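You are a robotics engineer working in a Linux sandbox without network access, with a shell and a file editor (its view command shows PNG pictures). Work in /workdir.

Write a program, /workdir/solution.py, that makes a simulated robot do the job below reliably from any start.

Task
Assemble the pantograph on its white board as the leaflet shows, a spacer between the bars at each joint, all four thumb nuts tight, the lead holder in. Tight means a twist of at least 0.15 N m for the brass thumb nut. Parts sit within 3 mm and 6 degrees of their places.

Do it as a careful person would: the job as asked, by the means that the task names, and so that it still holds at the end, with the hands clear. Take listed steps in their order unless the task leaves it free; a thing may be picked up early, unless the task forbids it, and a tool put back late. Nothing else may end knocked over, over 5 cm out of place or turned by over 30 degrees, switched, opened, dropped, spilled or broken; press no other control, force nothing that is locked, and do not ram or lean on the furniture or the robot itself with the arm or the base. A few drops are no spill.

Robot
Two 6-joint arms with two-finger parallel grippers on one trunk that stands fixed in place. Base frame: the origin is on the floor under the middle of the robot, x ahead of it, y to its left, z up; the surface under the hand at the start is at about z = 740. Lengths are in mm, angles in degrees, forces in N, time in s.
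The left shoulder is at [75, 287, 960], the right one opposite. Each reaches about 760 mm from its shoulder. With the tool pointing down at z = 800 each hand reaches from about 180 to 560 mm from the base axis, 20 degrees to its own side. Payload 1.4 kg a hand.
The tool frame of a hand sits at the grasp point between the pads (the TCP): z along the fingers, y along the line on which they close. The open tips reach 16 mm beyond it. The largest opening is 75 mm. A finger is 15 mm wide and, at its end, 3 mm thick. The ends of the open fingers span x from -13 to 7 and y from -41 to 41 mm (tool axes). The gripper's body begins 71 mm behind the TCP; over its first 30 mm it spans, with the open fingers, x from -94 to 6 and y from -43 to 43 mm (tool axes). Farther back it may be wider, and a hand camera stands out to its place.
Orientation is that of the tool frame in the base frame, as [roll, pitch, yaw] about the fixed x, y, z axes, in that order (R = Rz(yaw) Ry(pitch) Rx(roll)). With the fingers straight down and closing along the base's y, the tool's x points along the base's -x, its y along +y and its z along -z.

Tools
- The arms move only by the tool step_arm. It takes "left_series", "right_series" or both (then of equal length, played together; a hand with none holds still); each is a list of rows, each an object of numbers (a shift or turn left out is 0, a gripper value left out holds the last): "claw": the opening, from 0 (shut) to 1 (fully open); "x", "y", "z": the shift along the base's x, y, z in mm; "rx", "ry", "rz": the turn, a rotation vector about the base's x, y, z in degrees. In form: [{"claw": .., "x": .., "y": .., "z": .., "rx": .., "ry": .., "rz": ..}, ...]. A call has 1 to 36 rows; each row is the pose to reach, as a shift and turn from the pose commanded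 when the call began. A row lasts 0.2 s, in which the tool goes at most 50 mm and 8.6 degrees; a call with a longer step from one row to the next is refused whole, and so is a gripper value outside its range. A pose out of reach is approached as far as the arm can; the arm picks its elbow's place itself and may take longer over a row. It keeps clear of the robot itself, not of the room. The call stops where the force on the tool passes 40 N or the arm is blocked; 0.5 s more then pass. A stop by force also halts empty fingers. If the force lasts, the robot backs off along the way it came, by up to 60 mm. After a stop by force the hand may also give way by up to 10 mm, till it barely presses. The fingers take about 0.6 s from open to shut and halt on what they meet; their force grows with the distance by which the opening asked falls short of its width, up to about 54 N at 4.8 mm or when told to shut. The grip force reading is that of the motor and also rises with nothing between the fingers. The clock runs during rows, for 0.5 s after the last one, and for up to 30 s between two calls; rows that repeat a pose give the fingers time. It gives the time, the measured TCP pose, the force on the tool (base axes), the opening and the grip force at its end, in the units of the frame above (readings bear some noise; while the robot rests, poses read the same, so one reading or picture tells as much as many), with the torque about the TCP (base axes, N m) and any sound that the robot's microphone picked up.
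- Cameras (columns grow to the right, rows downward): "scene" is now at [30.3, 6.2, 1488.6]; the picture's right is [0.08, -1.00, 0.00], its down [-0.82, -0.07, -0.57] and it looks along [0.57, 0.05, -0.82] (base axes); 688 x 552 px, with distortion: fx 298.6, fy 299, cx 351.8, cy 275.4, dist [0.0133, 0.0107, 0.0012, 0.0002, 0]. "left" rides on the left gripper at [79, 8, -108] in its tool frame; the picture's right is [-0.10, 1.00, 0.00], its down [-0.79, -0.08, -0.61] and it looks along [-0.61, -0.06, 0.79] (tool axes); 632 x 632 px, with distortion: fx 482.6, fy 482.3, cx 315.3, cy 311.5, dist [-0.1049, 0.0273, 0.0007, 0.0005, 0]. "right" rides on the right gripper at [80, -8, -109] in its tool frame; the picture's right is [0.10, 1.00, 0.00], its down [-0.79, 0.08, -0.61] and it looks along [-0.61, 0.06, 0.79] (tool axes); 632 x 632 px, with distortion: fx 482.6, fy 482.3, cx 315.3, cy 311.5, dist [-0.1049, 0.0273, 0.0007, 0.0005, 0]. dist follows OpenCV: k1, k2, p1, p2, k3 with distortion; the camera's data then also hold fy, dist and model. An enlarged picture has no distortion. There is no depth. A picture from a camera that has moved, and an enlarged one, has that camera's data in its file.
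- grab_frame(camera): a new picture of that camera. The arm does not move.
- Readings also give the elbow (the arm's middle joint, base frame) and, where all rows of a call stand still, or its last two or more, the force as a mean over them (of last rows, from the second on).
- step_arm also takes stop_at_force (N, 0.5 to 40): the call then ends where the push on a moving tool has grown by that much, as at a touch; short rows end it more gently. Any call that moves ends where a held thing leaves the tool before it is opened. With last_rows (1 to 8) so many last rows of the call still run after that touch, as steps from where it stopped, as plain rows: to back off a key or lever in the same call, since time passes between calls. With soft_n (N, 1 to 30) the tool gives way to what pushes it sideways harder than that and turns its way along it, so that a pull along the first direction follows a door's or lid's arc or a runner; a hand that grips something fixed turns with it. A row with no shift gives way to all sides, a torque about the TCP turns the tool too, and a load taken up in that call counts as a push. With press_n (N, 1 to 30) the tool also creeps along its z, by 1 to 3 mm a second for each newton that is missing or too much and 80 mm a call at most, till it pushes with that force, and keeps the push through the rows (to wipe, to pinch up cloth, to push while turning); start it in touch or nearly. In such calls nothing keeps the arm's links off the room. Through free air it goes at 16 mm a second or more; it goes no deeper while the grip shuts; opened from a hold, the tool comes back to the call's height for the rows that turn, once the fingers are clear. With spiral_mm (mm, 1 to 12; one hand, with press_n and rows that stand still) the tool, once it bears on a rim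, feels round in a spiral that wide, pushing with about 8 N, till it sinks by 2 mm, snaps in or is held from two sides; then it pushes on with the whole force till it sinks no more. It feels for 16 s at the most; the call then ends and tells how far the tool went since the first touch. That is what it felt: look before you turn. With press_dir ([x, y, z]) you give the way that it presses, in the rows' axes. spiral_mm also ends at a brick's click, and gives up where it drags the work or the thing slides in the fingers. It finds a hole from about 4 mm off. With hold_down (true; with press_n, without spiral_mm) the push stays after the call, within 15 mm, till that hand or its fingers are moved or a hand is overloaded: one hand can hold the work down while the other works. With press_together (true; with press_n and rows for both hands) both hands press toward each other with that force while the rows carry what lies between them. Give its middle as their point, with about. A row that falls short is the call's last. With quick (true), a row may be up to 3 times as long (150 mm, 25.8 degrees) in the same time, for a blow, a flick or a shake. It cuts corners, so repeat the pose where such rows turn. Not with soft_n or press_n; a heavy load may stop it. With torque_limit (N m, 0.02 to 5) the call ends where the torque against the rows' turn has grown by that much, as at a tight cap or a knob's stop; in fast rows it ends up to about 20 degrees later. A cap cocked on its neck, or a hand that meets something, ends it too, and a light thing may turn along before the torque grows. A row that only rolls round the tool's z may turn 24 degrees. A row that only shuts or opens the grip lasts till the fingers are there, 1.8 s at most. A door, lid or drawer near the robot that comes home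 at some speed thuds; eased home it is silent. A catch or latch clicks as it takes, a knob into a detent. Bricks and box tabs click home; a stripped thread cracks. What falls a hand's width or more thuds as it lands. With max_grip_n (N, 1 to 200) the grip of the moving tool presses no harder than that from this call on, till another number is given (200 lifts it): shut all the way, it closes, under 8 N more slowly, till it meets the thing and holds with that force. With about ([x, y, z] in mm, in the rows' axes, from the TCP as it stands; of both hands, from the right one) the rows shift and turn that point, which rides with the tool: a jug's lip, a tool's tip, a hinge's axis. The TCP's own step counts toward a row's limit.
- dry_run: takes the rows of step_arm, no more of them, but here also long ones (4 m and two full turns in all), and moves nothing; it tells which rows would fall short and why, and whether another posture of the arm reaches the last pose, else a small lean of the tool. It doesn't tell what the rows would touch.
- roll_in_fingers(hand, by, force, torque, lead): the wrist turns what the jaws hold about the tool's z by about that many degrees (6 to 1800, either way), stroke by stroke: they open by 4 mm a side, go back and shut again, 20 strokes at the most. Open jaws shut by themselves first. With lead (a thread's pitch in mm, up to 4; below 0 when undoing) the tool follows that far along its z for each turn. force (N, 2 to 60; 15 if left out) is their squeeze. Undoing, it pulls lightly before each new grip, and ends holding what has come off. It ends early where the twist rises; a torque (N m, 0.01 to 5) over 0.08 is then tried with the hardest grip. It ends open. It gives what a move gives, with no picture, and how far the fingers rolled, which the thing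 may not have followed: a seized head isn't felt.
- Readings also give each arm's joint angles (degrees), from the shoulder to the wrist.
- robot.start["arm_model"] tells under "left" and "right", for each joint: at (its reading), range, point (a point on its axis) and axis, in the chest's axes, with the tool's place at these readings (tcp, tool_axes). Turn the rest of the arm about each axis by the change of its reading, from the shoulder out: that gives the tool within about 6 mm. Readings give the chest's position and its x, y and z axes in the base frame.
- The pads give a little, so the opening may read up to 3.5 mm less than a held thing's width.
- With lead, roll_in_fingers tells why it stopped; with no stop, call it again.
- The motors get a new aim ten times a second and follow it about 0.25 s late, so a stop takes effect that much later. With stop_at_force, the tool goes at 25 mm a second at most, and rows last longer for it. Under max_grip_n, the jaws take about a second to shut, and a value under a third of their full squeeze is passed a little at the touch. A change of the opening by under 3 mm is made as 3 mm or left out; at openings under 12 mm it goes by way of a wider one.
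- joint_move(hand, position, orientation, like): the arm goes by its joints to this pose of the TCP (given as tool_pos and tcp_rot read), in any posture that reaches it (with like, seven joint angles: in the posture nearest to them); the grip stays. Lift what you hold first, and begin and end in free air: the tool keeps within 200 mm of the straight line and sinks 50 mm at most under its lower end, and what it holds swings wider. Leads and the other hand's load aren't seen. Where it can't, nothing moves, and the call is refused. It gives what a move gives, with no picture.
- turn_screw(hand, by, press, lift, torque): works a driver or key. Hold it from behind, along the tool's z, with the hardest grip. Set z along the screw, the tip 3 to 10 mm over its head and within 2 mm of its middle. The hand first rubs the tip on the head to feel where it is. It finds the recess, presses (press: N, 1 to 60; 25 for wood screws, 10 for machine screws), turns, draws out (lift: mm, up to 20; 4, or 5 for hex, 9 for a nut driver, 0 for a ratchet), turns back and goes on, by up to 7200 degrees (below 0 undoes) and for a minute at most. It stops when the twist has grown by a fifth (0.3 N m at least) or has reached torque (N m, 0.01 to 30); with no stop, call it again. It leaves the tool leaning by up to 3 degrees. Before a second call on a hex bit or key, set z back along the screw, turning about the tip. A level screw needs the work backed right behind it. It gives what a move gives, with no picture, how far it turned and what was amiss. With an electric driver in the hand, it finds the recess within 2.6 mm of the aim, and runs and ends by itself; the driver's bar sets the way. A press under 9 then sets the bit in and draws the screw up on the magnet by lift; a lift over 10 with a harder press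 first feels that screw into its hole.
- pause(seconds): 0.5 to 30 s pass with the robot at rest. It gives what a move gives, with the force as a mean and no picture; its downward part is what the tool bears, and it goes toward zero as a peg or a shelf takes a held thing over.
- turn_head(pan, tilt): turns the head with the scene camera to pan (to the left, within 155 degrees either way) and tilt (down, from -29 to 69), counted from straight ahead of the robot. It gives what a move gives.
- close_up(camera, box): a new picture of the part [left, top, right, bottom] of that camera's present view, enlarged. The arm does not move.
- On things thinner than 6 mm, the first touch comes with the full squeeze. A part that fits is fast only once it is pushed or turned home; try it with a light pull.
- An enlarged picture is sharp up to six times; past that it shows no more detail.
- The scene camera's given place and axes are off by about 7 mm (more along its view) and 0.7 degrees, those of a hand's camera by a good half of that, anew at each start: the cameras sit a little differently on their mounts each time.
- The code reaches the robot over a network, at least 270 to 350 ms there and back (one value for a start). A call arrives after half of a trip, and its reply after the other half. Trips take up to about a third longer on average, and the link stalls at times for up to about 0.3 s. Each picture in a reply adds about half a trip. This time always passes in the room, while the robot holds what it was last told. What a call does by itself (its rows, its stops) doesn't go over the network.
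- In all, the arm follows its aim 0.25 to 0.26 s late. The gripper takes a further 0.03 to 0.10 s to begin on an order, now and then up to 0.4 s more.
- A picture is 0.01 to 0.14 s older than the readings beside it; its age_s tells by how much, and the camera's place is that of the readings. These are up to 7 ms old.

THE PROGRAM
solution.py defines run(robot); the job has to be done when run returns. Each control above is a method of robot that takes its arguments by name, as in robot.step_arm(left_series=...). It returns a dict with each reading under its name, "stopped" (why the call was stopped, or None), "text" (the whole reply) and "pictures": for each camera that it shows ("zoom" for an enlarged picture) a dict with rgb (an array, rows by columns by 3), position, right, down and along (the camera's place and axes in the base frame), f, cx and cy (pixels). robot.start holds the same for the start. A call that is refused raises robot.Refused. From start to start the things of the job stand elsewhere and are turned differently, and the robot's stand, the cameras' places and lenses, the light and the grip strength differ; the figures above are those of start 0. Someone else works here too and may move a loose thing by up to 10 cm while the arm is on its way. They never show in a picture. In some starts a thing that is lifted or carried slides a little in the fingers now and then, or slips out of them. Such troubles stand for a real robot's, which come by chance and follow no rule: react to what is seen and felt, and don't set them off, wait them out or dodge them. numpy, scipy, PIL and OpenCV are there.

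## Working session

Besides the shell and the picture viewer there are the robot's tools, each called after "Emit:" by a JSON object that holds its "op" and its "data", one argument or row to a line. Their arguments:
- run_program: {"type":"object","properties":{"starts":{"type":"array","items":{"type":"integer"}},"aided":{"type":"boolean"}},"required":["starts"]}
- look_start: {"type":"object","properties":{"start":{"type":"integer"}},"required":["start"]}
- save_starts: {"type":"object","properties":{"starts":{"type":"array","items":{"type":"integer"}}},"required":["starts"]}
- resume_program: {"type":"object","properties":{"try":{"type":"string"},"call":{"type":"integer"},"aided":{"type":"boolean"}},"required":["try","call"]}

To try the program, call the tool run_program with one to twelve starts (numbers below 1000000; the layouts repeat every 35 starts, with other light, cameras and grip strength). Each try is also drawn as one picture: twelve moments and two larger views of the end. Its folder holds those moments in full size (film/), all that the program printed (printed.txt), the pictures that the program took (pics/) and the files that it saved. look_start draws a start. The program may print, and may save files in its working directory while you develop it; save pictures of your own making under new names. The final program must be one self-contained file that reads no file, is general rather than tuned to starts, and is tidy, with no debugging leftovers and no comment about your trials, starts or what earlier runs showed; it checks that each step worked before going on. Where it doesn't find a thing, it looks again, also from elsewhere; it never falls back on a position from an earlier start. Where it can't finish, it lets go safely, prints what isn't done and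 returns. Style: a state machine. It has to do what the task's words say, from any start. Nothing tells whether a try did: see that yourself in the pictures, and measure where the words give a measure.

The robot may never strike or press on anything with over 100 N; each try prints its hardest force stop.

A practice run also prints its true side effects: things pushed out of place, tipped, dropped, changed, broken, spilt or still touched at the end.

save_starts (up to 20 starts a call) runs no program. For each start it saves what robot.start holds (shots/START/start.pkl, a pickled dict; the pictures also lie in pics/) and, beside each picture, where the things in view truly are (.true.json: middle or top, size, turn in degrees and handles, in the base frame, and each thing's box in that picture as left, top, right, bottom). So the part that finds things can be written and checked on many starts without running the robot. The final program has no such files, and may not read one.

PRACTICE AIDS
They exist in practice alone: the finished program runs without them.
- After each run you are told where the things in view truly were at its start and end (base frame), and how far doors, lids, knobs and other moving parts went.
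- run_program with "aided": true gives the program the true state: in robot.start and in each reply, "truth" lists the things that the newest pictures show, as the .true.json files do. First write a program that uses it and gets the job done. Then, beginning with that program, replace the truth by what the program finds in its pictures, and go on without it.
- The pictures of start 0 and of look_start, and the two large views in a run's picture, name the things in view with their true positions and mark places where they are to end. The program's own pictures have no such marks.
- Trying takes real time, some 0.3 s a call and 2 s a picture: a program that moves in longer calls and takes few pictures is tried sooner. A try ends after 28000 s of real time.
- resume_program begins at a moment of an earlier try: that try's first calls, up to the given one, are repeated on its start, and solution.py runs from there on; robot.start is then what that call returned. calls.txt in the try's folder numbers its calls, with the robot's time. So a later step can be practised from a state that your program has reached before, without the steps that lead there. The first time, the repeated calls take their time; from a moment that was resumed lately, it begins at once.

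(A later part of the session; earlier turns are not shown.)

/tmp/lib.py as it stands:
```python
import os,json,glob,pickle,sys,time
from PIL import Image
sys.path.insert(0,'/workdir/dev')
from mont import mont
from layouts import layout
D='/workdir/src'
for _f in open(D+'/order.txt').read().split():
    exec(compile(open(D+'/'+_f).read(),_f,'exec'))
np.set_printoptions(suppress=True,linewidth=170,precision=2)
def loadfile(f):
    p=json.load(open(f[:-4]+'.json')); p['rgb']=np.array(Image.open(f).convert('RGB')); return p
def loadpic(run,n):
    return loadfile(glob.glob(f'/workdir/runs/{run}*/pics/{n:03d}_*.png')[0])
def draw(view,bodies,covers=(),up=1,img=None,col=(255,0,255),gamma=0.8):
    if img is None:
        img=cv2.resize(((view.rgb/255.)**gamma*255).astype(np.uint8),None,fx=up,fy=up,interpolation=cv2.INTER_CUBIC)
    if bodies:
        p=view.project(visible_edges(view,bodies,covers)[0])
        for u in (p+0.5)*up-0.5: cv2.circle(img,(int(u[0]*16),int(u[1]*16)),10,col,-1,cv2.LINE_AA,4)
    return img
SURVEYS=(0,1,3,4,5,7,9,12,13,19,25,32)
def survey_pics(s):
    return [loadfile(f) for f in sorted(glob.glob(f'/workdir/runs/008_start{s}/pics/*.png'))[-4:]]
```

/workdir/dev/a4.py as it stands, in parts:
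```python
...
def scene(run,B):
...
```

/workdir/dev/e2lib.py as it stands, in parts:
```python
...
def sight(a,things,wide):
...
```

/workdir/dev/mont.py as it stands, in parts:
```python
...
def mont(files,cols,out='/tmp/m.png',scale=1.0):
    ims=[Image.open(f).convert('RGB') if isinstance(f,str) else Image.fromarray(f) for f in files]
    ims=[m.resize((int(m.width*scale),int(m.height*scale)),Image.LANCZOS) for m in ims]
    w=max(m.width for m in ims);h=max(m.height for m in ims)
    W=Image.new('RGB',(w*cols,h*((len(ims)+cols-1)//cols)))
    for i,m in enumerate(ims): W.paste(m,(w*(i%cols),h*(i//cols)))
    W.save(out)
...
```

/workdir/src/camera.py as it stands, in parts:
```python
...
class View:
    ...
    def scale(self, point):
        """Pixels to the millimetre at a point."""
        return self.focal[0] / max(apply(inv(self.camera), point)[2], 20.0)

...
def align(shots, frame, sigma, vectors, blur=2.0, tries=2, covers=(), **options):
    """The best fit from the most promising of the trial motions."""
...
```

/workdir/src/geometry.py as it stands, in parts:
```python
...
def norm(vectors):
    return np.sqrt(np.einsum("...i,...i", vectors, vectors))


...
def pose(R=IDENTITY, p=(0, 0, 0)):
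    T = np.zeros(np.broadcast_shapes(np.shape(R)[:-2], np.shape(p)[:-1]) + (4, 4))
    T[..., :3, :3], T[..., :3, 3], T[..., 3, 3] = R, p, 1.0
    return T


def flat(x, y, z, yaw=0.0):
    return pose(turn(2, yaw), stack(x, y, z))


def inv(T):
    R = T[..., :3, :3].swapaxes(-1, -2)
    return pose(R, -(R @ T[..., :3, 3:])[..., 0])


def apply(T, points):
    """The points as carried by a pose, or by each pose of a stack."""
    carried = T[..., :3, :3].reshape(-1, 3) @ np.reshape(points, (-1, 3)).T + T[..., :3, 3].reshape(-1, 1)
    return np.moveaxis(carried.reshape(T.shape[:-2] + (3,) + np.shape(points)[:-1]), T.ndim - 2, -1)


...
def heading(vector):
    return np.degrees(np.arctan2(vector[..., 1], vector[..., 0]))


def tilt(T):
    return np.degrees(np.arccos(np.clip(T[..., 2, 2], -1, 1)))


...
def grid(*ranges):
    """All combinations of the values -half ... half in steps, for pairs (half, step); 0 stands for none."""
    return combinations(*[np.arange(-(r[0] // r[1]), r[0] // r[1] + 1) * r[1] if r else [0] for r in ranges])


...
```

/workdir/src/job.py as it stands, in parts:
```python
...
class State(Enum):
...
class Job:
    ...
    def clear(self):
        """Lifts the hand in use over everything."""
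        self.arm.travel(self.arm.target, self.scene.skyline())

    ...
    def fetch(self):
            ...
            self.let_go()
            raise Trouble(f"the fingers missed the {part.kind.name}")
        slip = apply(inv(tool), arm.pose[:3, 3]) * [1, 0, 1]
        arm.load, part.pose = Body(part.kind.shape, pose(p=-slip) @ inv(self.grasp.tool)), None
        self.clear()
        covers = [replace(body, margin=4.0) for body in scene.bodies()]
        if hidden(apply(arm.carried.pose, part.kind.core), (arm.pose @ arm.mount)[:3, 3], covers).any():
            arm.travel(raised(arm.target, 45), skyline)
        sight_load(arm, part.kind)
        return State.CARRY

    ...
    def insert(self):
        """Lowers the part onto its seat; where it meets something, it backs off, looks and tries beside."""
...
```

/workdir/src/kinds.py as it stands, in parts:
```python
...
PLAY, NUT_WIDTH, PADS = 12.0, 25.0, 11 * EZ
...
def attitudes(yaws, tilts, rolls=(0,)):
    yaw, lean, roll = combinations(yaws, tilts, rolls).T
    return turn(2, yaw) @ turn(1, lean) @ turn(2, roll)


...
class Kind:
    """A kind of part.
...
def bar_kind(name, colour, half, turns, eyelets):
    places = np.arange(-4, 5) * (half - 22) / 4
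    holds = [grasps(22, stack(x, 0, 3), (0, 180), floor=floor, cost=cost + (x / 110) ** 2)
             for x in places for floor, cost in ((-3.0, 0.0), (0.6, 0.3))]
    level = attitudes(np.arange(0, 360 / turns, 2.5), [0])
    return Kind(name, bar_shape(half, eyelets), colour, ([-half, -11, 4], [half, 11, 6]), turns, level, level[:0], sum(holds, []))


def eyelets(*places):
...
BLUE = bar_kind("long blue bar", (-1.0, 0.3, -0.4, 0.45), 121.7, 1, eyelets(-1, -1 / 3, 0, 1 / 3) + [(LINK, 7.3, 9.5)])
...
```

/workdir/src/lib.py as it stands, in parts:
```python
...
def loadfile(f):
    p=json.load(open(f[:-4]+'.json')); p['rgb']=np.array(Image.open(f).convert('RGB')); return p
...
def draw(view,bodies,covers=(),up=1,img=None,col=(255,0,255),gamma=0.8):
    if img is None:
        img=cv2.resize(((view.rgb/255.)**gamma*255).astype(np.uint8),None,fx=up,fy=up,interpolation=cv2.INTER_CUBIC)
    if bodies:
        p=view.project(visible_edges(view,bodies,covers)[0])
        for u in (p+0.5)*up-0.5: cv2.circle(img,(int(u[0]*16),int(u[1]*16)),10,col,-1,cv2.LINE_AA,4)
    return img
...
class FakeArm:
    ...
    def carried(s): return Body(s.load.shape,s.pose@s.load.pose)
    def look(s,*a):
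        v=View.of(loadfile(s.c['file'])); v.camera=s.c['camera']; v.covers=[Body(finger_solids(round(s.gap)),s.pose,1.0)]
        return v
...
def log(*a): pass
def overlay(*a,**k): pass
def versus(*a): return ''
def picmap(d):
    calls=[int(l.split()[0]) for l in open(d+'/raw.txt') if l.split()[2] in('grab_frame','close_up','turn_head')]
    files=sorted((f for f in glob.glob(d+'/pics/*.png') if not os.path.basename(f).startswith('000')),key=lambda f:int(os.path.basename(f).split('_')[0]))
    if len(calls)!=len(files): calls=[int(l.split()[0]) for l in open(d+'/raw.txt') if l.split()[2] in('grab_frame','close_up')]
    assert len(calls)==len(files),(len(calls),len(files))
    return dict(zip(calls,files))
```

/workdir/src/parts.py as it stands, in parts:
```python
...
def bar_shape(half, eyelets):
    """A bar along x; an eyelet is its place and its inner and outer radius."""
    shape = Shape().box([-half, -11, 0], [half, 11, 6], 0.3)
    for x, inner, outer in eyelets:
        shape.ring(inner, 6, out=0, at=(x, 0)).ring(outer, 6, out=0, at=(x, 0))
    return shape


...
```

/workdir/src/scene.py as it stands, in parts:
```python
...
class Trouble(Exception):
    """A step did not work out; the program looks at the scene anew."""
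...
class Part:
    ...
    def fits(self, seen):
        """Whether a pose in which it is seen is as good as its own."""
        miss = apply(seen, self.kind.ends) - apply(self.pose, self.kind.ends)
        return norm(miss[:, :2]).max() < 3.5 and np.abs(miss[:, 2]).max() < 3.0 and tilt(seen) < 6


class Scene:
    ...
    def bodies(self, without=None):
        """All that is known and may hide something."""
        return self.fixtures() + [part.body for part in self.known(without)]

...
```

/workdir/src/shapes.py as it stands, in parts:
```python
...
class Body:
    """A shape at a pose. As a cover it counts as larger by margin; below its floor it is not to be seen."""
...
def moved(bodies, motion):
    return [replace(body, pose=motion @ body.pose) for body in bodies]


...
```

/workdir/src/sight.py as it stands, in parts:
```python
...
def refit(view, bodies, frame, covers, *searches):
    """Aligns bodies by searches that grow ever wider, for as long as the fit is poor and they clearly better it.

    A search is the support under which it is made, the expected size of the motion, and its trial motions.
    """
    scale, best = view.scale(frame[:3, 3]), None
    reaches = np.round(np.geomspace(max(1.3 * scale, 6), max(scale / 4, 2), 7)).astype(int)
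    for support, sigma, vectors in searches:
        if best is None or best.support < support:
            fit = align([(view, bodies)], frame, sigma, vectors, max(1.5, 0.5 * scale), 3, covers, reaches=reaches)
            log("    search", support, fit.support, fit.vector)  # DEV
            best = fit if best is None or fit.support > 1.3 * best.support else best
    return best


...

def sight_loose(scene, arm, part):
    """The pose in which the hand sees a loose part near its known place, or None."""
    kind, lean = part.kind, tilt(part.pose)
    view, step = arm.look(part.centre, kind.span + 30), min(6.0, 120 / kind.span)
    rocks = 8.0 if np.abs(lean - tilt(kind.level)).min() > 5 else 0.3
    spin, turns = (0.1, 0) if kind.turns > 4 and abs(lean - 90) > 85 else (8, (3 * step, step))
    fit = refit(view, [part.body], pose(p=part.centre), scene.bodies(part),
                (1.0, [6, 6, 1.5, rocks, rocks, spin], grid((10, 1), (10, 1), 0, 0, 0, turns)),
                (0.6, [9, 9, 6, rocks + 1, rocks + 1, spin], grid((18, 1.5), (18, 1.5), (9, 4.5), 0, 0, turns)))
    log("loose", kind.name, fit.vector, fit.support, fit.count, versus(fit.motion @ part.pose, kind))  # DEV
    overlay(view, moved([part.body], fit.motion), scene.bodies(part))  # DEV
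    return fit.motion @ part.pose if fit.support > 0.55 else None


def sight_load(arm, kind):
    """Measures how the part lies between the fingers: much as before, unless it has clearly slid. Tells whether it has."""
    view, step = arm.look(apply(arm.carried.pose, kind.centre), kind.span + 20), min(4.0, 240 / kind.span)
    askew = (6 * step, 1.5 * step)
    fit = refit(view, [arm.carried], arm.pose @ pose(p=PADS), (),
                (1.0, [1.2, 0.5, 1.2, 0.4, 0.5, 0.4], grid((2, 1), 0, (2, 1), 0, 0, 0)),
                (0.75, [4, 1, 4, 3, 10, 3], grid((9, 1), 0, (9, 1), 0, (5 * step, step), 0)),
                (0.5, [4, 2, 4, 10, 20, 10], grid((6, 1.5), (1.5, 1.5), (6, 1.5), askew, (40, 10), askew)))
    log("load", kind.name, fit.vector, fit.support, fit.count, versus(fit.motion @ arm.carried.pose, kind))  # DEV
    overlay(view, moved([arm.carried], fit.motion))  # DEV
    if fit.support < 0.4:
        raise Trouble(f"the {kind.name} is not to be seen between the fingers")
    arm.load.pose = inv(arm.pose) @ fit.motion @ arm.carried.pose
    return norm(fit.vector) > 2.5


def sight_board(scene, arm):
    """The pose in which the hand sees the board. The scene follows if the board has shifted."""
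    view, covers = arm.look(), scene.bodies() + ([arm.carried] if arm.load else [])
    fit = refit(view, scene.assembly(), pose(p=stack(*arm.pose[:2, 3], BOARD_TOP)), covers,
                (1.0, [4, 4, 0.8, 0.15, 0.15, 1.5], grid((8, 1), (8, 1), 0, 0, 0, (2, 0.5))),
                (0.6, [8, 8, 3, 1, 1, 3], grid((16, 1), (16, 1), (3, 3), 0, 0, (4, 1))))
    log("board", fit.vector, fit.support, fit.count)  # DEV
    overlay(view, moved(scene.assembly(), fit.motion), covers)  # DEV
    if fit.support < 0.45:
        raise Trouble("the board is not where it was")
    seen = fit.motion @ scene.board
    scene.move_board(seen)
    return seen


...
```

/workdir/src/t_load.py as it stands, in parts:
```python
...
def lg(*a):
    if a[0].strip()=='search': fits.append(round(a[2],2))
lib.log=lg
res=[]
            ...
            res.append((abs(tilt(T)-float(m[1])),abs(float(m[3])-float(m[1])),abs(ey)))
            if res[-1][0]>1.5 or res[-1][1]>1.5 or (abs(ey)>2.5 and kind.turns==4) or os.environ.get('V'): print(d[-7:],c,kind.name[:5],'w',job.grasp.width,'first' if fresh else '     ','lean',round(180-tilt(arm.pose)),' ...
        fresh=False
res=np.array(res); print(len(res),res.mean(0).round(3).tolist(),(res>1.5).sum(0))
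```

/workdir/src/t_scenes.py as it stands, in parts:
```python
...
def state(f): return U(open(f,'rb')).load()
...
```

View /tmp/m.png

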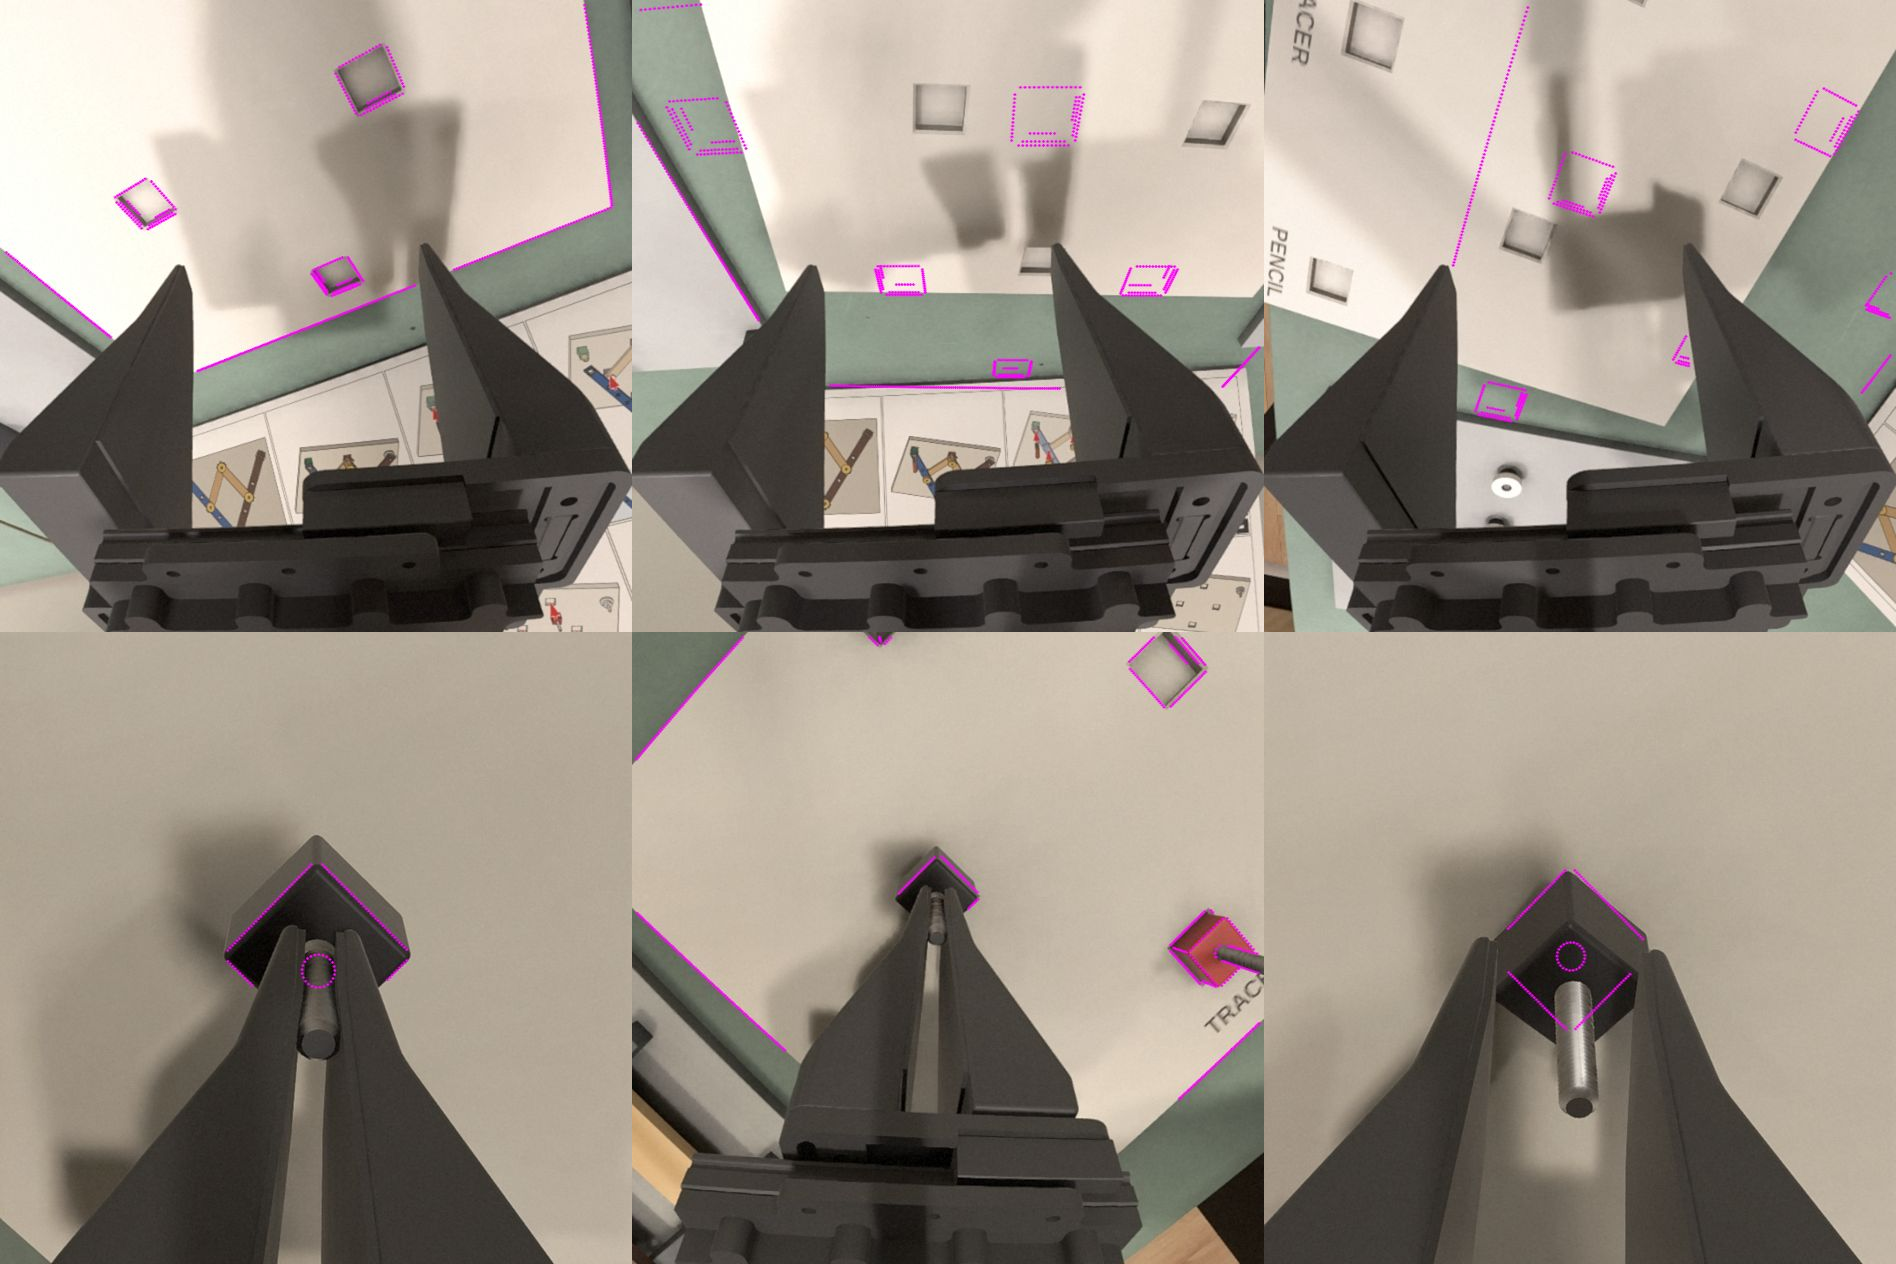

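```bash
cd /workdir; python3 - <<'EOF'
def rep(f,a,b,n=1):
    s=open('src/'+f).read(); assert s.count(a)==n,(f,a,s.count(a)); open('src/'+f,'w').write(s.replace(a,b))
rep('sight.py','''            best = fit if best is None or fit.support > 1.3 * best.support else best
''','''            if best is None or fit.support > 1.3 * best.support and fit.support * fit.count > 0.8 * best.support * best.count:
                best = fit
''')
rep('sight.py','''log("    search", support, fit.support, fit.vector)''','''log("    search", support, fit.support, fit.count, fit.vector)''')
s=open('src/sight.py').read()
a=s.index('def sight_loose('); b=s.index('def sight_board(')
s=s[:a]+'''def sight_loose(scene, arm, part):
    """The pose in which the hand sees a loose part near its known place, or None."""
    kind, lean = part.kind, tilt(part.pose)
    view, step = arm.look(part.centre, kind.span + 30), min(6.0, 120 / kind.span)
    rocks = 8.0 if np.abs(lean - tilt(kind.level)).min() > 5 else 0.3
    spin, turns = (0.1, 0) if kind.turns > 4 and abs(lean - 90) > 85 else (8, (3 * step, step))
    fit = refit(view, [part.body], flat(*part.centre, heading(part.pose[:3, 0])), scene.bodies(part),
                (1.0, [6, 6, 1.5, rocks, rocks, spin], grid((10, 1), (10, 1), 0, 0, 0, turns)),
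                (0.6, [9, 9, 6, rocks + 1, rocks + 1, spin], grid((18, 1.5), (18, 1.5), (9, 4.5), 0, 0, turns)),
                (0.75 * kind.long, [9, 9, 6, 5, 8, 8], grid((12, 3), (10, 1), (6, 6), 0, (12, 2), (8, 1))))
    log("loose", kind.name, fit.vector, fit.support, fit.count, versus(fit.motion @ part.pose, kind))  # DEV
    overlay(view, moved([part.body], fit.motion), scene.bodies(part))  # DEV
    return fit.motion @ part.pose if fit.support > 0.55 else None


def sight_load(arm, kind, either_way=False):
    """Measures how the part lies between the fingers: much as before, unless it has clearly slid. Tells whether it has.

    If asked to, it also tries the part end for end.
    """
    view, step = arm.look(apply(arm.carried.pose, kind.centre), kind.span + 20), min(4.0, 240 / kind.span)
    askew, ways = (6 * step, 1.5 * step), arm.carried.pose @ flat(0, 0, 0, [0, 180] if either_way else [0])
    fits = [refit(view, [Body(kind.shape, way)], arm.pose @ pose(p=PADS), (),
                  (1.0, [1.2, 0.5, 1.2, 0.4, 0.5, 0.4], grid((2, 1), 0, (2, 1), 0, 0, 0)),
                  (0.75, [4, 1, 4, 3, 10, 3], grid((9, 1), 0, (9, 1), 0, (5 * step, step), 0)),
                  (0.5, [4, 2, 4, 10, 20, 10], grid((6, 1.5), (1.5, 1.5), (6, 1.5), askew, (40, 10), askew))) for way in ways]
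    chosen = -1 if fits[-1].support > fits[0].support + 0.06 else 0
    fit, seen = fits[chosen], fits[chosen].motion @ ways[chosen]
    log("load", kind.name, fit.vector, fit.support, fit.count, versus(seen, kind), *[f.support for f in fits[1:]])  # DEV
    overlay(view, [Body(kind.shape, seen)])  # DEV
    if fit.support < 0.4:
        raise Trouble(f"the {kind.name} is not to be seen between the fingers")
    arm.load.pose = inv(arm.pose) @ seen
    return norm(fit.vector) > 2.5


'''+s[b:]
open('src/sight.py','w').write(s)
rep('job.py','''        sight_load(arm, part.kind)
        return State.CARRY''','''        sight_load(arm, part.kind, either_way=part.kind is BLUE)
        return State.CARRY''')
rep('scene.py','norm(miss[:, :2]).max() < 3.5 and','norm(miss[:, :2]).max() < 5.0 and')
rep('kinds.py','''    level = attitudes(np.arange(0, 360 / turns, 2.5), [0])
    return Kind(name, bar_shape(half, eyelets), colour, ([-half, -11, 4], [half, 11, 6]), turns, level, level[:0], sum(holds, []))
''','''    level = attitudes(np.arange(0, 360 / turns, 2.5), [0])
    leaning = attitudes(np.arange(0, 360 / turns, 4), (-21, -14, -7, 7, 14, 21))
    return Kind(name, bar_shape(half, eyelets), colour, ([-half, -11, 4], [half, 11, 6]), turns, level, leaning, sum(holds, []))
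''')
rep('t_load.py','fits.append(round(a[2],2))','fits.append((round(a[2],2),a[3]))')
rep('t_load.py',"if res[-1][0]>1.5 or res[-1][1]>1.5 or (abs(ey)>2.5 and kind.turns==4) or","if res[-1][0]>3.5 or res[-1][1]>3.5 or (abs(ey)>4 and kind.turns==4) or")
EOF
cat > src/t_flip.py <<'EOF'
"""Replays the first look at the blue bar in the hand, both ways round."""
import sys,re; sys.path.insert(0,'/workdir/src')
import lib
from lib import *
from t_scenes import state
class R:
    def close_up(s,**k): return {'pictures':{'zoom':s.pic}}
fits=[]
def lg(*a):
    if a[0].strip()=='search': fits.append((a[1],round(a[2],2),a[3]))
lib.log=lg
for d in sorted(sum((glob.glob(f'/workdir/runs/{a}') for a in sys.argv[1:]),[])):
    pics=picmap(d)
    for f in sorted(glob.glob(d+'/state_*_CARRY.pkl')):
        c=int(f.split('state_')[1][:4])
        if not re.search(rf'\[{c} \d+s\] load long blue',open(d+'/log.txt').read()): continue
        job=state(f); arm=job.arm; arm.robot=R(); arm.robot.pic=loadfile(pics[c]); fits.clear(); before=arm.load.pose; t=time.time()
        sight_load(arm,BLUE,True)
        print(d[-7:],c,'x %.0f'%inv(before)[0,3],'dir %+.0f'%before[0,0],'lean %.0f'%(180-tilt(arm.pose)),'FLIP' if before[0,0]*arm.load.pose[0,0]<0 else '',fits,'%.1fs'%(time.time()-t),flush=True)
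EOF
(python3 src/t_load.py 'pivot|socket|spacer' '031_*' > /tmp/a.txt 2>&1 & python3 src/t_flip.py '027_*' '031_*' > /tmp/b.txt 2>&1; wait); cat /tmp/a.txt /tmp/b.txt
```

```text
start28 138 black w 6       lean 12 true 0 old 17.1 new 17.1 yaw err -1.5 [(0.44, 272), (0.87, 117)]
start28 140 black w 6       lean 29 true 17 old 0.6 new 0.6 yaw err -1.0 [(0.89, 117)]
start28 169 black w 6       lean 13 true 1 old 15.3 new 0.3 yaw err -0.5 [(0.64, 276), (0.9, 116)]
start28 171 black w 6       lean 28 true 16 old 0.3 new 14.7 yaw err -0.3 [(0.69, 276), (0.71, 276)]
219 [0.625, 0.75, 0.719] [12 13 27]
start70 522 x -27 dir -1 lean 10  [(1.0, 0.99, 371), (1.0, 0.99, 372)] 0.4s
start70 538 x 76 dir -1 lean 12  [(1.0, 0.97, 656), (1.0, 0.83, 566)] 0.4s
start74 414 x -2 dir -1 lean 20  [(1.0, 0.92, 548), (1.0, 0.9, 496)] 0.4s
start74 430 x 56 dir -1 lean 24  [(1.0, 0.98, 253), (1.0, 0.99, 253)] 0.3s
start76 409 x 25 dir -1 lean 0  [(1.0, 1.0, 344), (1.0, 1.0, 344)] 0.4s
start78 410 x 53 dir -1 lean 10  [(1.0, 0.98, 864), (1.0, 0.9, 817)] 0.4s
start79 440 x -26 dir -1 lean 10  [(1.0, 0.98, 379), (1.0, 0.99, 379)] 0.3s
start79 458 x 81 dir +1 lean 44  [(1.0, 0.91, 317), (1.0, 0.82, 314)] 0.4s
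start83 413 x -51 dir -1 lean 10  [(1.0, 0.98, 321), (1.0, 0.79, 354)] 0.3s
start83 430 x 31 dir +1 lean 28  [(1.0, 0.93, 401), (1.0, 0.75, 415)] 0.3s
start84 472 x 23 dir -1 lean 10  [(1.0, 0.89, 372), (1.0, 0.9, 352)] 0.4s
start84 493 x 95 dir -1 lean 28  [(1.0, 0.87, 666), (1.0, 0.78, 569)] 0.4s
start85 389 x -30 dir -1 lean 20  [(1.0, 0.9, 426), (1.0, 0.85, 410)] 0.4s
start85 407 x 2 dir +1 lean 10  [(1.0, 0.96, 462), (1.0, 0.89, 487)] 0.4s
start86 403 x 0 dir -1 lean 0  [(1.0, 1.0, 331), (1.0, 1.0, 331)] 0.4s
start86 421 x 80 dir +1 lean 28  [(1.0, 0.91, 434), (1.0, 0.79, 416)] 0.5s
start88 402 x -1 dir -1 lean 10  [(1.0, 0.99, 429), (1.0, 0.98, 422)] 0.5s
start88 420 x 29 dir +1 lean 20  [(1.0, 0.95, 586), (1.0, 0.81, 624)] 0.6s
start90 409 x 25 dir -1 lean 0  [(1.0, 1.0, 331), (1.0, 1.0, 331)] 0.4s
start97 599 x 25 dir -1 lean 10  [(1.0, 0.95, 494), (1.0, 0.89, 444)] 0.4s
start22 372 x -2 dir -1 lean 10  [(1.0, 0.98, 429), (1.0, 0.97, 404)] 0.3s
start22 388 x -1 dir +1 lean 0  [(1.0, 0.98, 344), (1.0, 0.98, 344)] 0.4s
start24 380 x -27 dir -1 lean 10  [(1.0, 1.0, 381), (1.0, 0.97, 392)] 0.3s
start24 401 x 50 dir +1 lean 0 FLIP [(1.0, 0.73, 274), (0.75, 0.73, 274), (1.0, 0.98, 240)] 0.4s
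start24 563 x 2 dir -1 lean 13  [(1.0, 0.98, 332), (1.0, 0.99, 332)] 0.3s
start28 401 x -25 dir -1 lean 0  [(1.0, 1.0, 316), (1.0, 0.97, 324)] 0.4s
start29 380 x -1 dir -1 lean 10  [(1.0, 0.98, 357), (1.0, 0.98, 358)] 0.3s
start29 397 x 1 dir +1 lean 10  [(1.0, 0.92, 356), (1.0, 0.92, 356)] 0.3s
start30 409 x 24 dir -1 lean 10  [(1.0, 0.97, 415), (1.0, 0.92, 406)] 0.4s
start33 399 x -3 dir -1 lean 10  [(1.0, 0.99, 398), (1.0, 0.99, 385)] 0.3s
start33 416 x 3 dir +1 lean 20  [(1.0, 0.96, 489), (1.0, 0.8, 538)] 0.4s
start34 421 x -1 dir -1 lean 10  [(1.0, 0.93, 454), (1.0, 0.93, 429)] 0.3s
start34 438 x 50 dir +1 lean 10  [(1.0, 0.95, 323), (1.0, 0.83, 289)] 0.3s
start36 390 x 25 dir -1 lean 0  [(1.0, 1.0, 339), (1.0, 1.0, 339)] 0.3s
start38 410 x -26 dir -1 lean 10  [(1.0, 1.0, 375), (1.0, 1.0, 376)] 0.3s
start38 426 x -2 dir +1 lean 10  [(1.0, 0.98, 394), (1.0, 0.9, 420)] 0.3s
start40 392 x 24 dir -1 lean 0  [(1.0, 1.0, 355), (1.0, 1.0, 345)] 0.3s
start42 406 x 26 dir -1 lean 0  [(1.0, 0.99, 342), (1.0, 0.99, 342)] 0.3s
start45 386 x -23 dir -1 lean 12  [(1.0, 1.0, 275), (1.0, 0.96, 286)] 0.3s
```

```bash
cd /workdir; grep -n "^\[13[68] " runs/031_start28/log.txt | cut -c1-200; cat > /tmp/v.py <<'EOF'
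import sys; sys.path.insert(0,'/workdir/src')
import lib
from lib import *
from t_scenes import state
ims=[]
for d,st,c in (('runs/031_start28',136,136),('runs/031_start28',136,138),('runs/027_start83',142,142)):
    job=state(f'{d}/state_{st:04d}_CARRY.pkl'); arm=job.arm
    class R:
        def close_up(s,**k): return {'pictures':{'zoom':loadfile(picmap(d)[c])}}
    arm.robot=R(); v=arm.look(arm.pose[:3,3],50)
    fit=align([(v,[arm.carried])],arm.pose@pose(p=PADS),[1.2,.5,1.2,.4,.5,.4],grid((2,1),0,(2,1),0,0,0),1.5,3,reaches=(9,7,6,4,3,2,2))
    print(v.scale(arm.pose[:3,3]),fit.vector,fit.support,fit.count)
    a=draw(v,[],up=2,gamma=.6); b=draw(v,moved([arm.carried],fit.motion),up=2,gamma=.6)
    ims+= [a[380:900,380:900],b[380:900,380:900]]
mont(ims[0::2]+ims[1::2],3)
EOF
python3 /tmp/v.py
```

```text
174:[136 291s]     search 1.0 0.68 [-0.4 -0.2  0.6  0.   0.1 -0. ]
175:[136 291s]     search 0.75 0.75 [-1.5 -0.3  0.5 -0.1  2.5 -0.5]
176:[136 291s] load black pivot [-0.4 -0.2  0.6  0.   0.1 -0. ] 0.68 271 truth [479.0, -328.0, 828.0] tilt 0 yaw 119.0 d [2.3 1.3 0.4] mytilt 0.3
177:[136 291s] == CARRY real 507 cpu 55
178:[136 291s] CARRY True [406.6  50.3 759. ] lean 11.89
179:[138 297s]     search 1.0 0.45 [ 0.3  0.1  0.3 -0.1 -0.2 -0.1]
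180:[138 297s]     search 0.75 0.86 [  2.   -0.2   3.5  -1.3 -16.9  -0.2]
181:[138 297s] load black pivot [  2.   -0.2   3.5  -1.3 -16.9  -0.2] 0.86 117 truth [403.0, 61.0, 831.0] tilt 0 yaw -177.0 d [-0.3  2.3 -3. ] mytilt 17.1
182:[138 297s] CARRY True [406.6  50.3 759. ] lean 28.79
7.627341893252234 [-0.18  0.    0.24  0.    0.13 -0.03] 0.6789667896678967 271
7.655986497113858 [ 0.35  0.15  0.14 -0.   -0.17  0.  ] 0.49264705882352944 272
7.479050745405018 [-0.09  0.01  0.18  0.    0.01 -0.01] 0.8141263940520446 269
```

View /tmp/m.png

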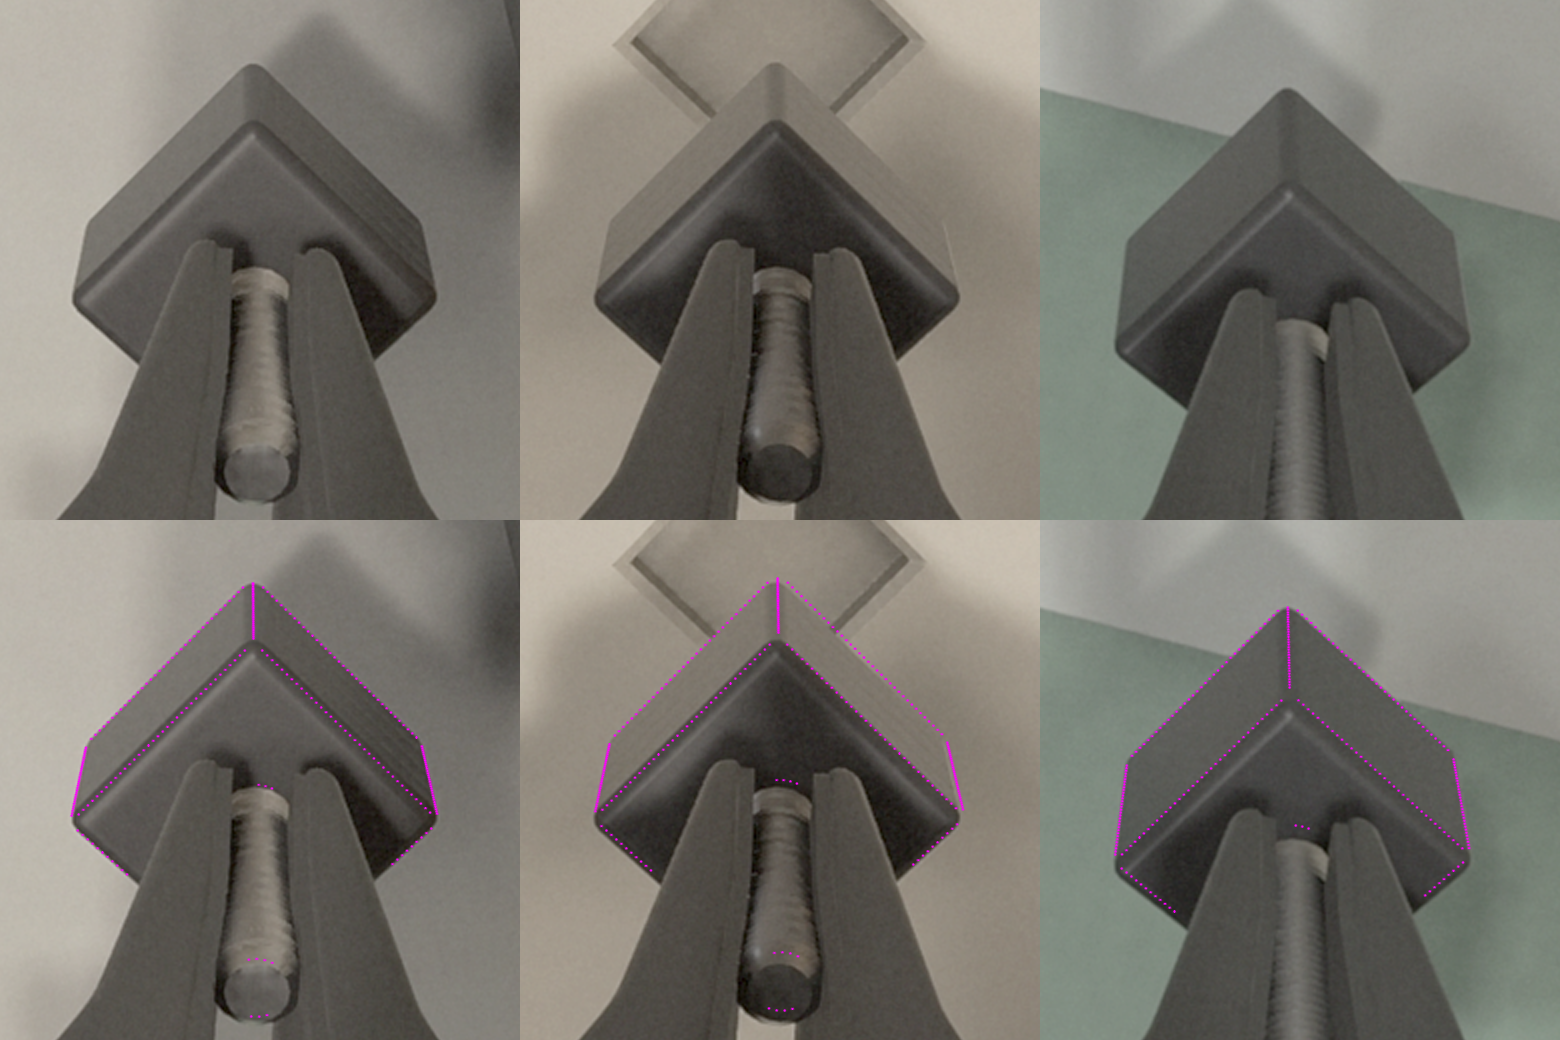

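```bash
cd /workdir; wc -l src/*.py; grep -n "def refit" -A48 src/sight.py
```

```text
   205 src/arm.py
    12 src/build.py
   196 src/camera.py
   177 src/geometry.py
   154 src/harness.py
   379 src/job.py
   206 src/kinds.py
    47 src/lib.py
    13 src/ovs.py
    94 src/parts.py
   129 src/planner.py
   302 src/scene.py
   167 src/shapes.py
   130 src/sight.py
    31 src/st_elbow.py
    30 src/st_insert.py
    18 src/st_nut.py
    14 src/st_wide.py
    17 src/t_board.py
    18 src/t_far.py
    19 src/t_flip.py
    25 src/t_hard.py
    54 src/t_job.py
    36 src/t_load.py
    13 src/t_mount.py
    63 src/t_plan.py
    22 src/t_scenes.py
    27 src/t_survey.py
    16 src/t_view.py
  2614 total
3:def refit(view, bodies, frame, covers, *searches):
4-    """Aligns bodies by searches that grow ever wider, for as long as the fit is poor and they clearly better it.
5-
6-    A search is the support under which it is made, the expected size of the motion, and its trial motions.
7-    """
8-    scale, best = view.scale(frame[:3, 3]), None
9-    reaches = np.round(np.geomspace(max(1.3 * scale, 6), max(scale / 4, 2), 7)).astype(int)
10-    for support, sigma, vectors in searches:
11-        if best is None or best.support < support:
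12-            fit = align([(view, bodies)], frame, sigma, vectors, max(1.5, 0.5 * scale), 3, covers, reaches=reaches)
13-            log("    search", support, fit.support, fit.count, fit.vector)  # DEV
14-            if best is None or fit.support > 1.3 * best.support and fit.support * fit.count > 0.8 * best.support * best.count:
15-                best = fit
16-    return best
17-
18-
19-def calibrate(scene, arm):
20-    """Learns an arm's errors from views of the board and of the mat on its side, in various postures."""
21-    board, mat = scene.board, scene.mats[RACK if arm.side > 0 else STANDS]
22-    postures = ((board, 0, 20, 110, 0, 5), (board, -50, -60, 60, 35, 15), (board, -50, -30, 60, -40, -10),
23-                (board, -10, 0, 55, 0, 35), (board, 40, 40, 60, -30, 20), (board, 40, 0, 70, 30, 25),
24-                (board, 20, 60, 70, 70, 0), (board, 20, 60, 70, -70, 0),
25-                (mat, 30, -120, 90, 0, 15), (mat, -80, 0, 110, 0, -5), (mat, 30, 70, 110, 0, 15))
26-    arm.samples, steps = [], np.arange(25)
27-    for plate, x, y, z, yaw, pitch in postures:
28-        point, rough = apply(plate, [x, y * arm.side, z]), len(arm.samples) < 2
29-        inward = turn(2, arm.bearing(point)) @ -EX
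30-        trials = pose(tool_rot(arm.bearing(point) + yaw, np.minimum(pitch + 2.5 * steps, 44)), point + 8 * steps[:, None] * inward)
31-        arm.travel(trials[(arm.margin(trials) > 7).argmax()], scene.skyline(), margin=45.0 if rough else 16.0)
32-        if arm.mount is arm.told_mount:
33-            arm.find_mount()
34-            arm.grip(FULL_OPENING)
35-        sight_self(scene, arm, scene.assembly() if plate is board else [b for b in scene.bodies() if b.shape is not LEAFLET])
36-    log(arm.hand, "error", arm.error, scene.greys)  # DEV
37-    if len(arm.samples) < 6:
38-        raise Trouble(f"the {arm.hand} camera did not find the board often enough")
39-
40-
41-def sight_self(scene, arm, bodies):
42-    """Adds to an arm's calibration by a view of bodies whose poses are known."""
43-    view, covers, sigma = arm.look(), scene.bodies(), [9, 9, 9, 5, 5, 5]
44-    axis = view.camera[:3, 2]
45-    frame = pose(view.camera[:3, :3], view.eye + axis * min((BOARD_TOP - view.eye[2]) / min(axis[2], -0.1), 300))
46-    near, far = grid((14, 1), (14, 1), 0, 0, 0, (2, 1)), grid((36, 3), (36, 3), (16, 8), (7, 3.5), (7, 3.5), (6, 3))
47-    for vectors, blur in ((near, 2.0), (far, 4.0))[not arm.samples:]:
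48-        rough = align([(view, bodies)], frame, sigma, vectors, blur, 5, covers, reaches=(14, 10, 8, 6, 4, 3, 2, 2))
49-        log("    search", blur, rough.support, rough.vector)  # DEV
50-        overlay(view, moved(bodies, rough.motion))  # DEV
51-        if rough.support > 0.62:
```

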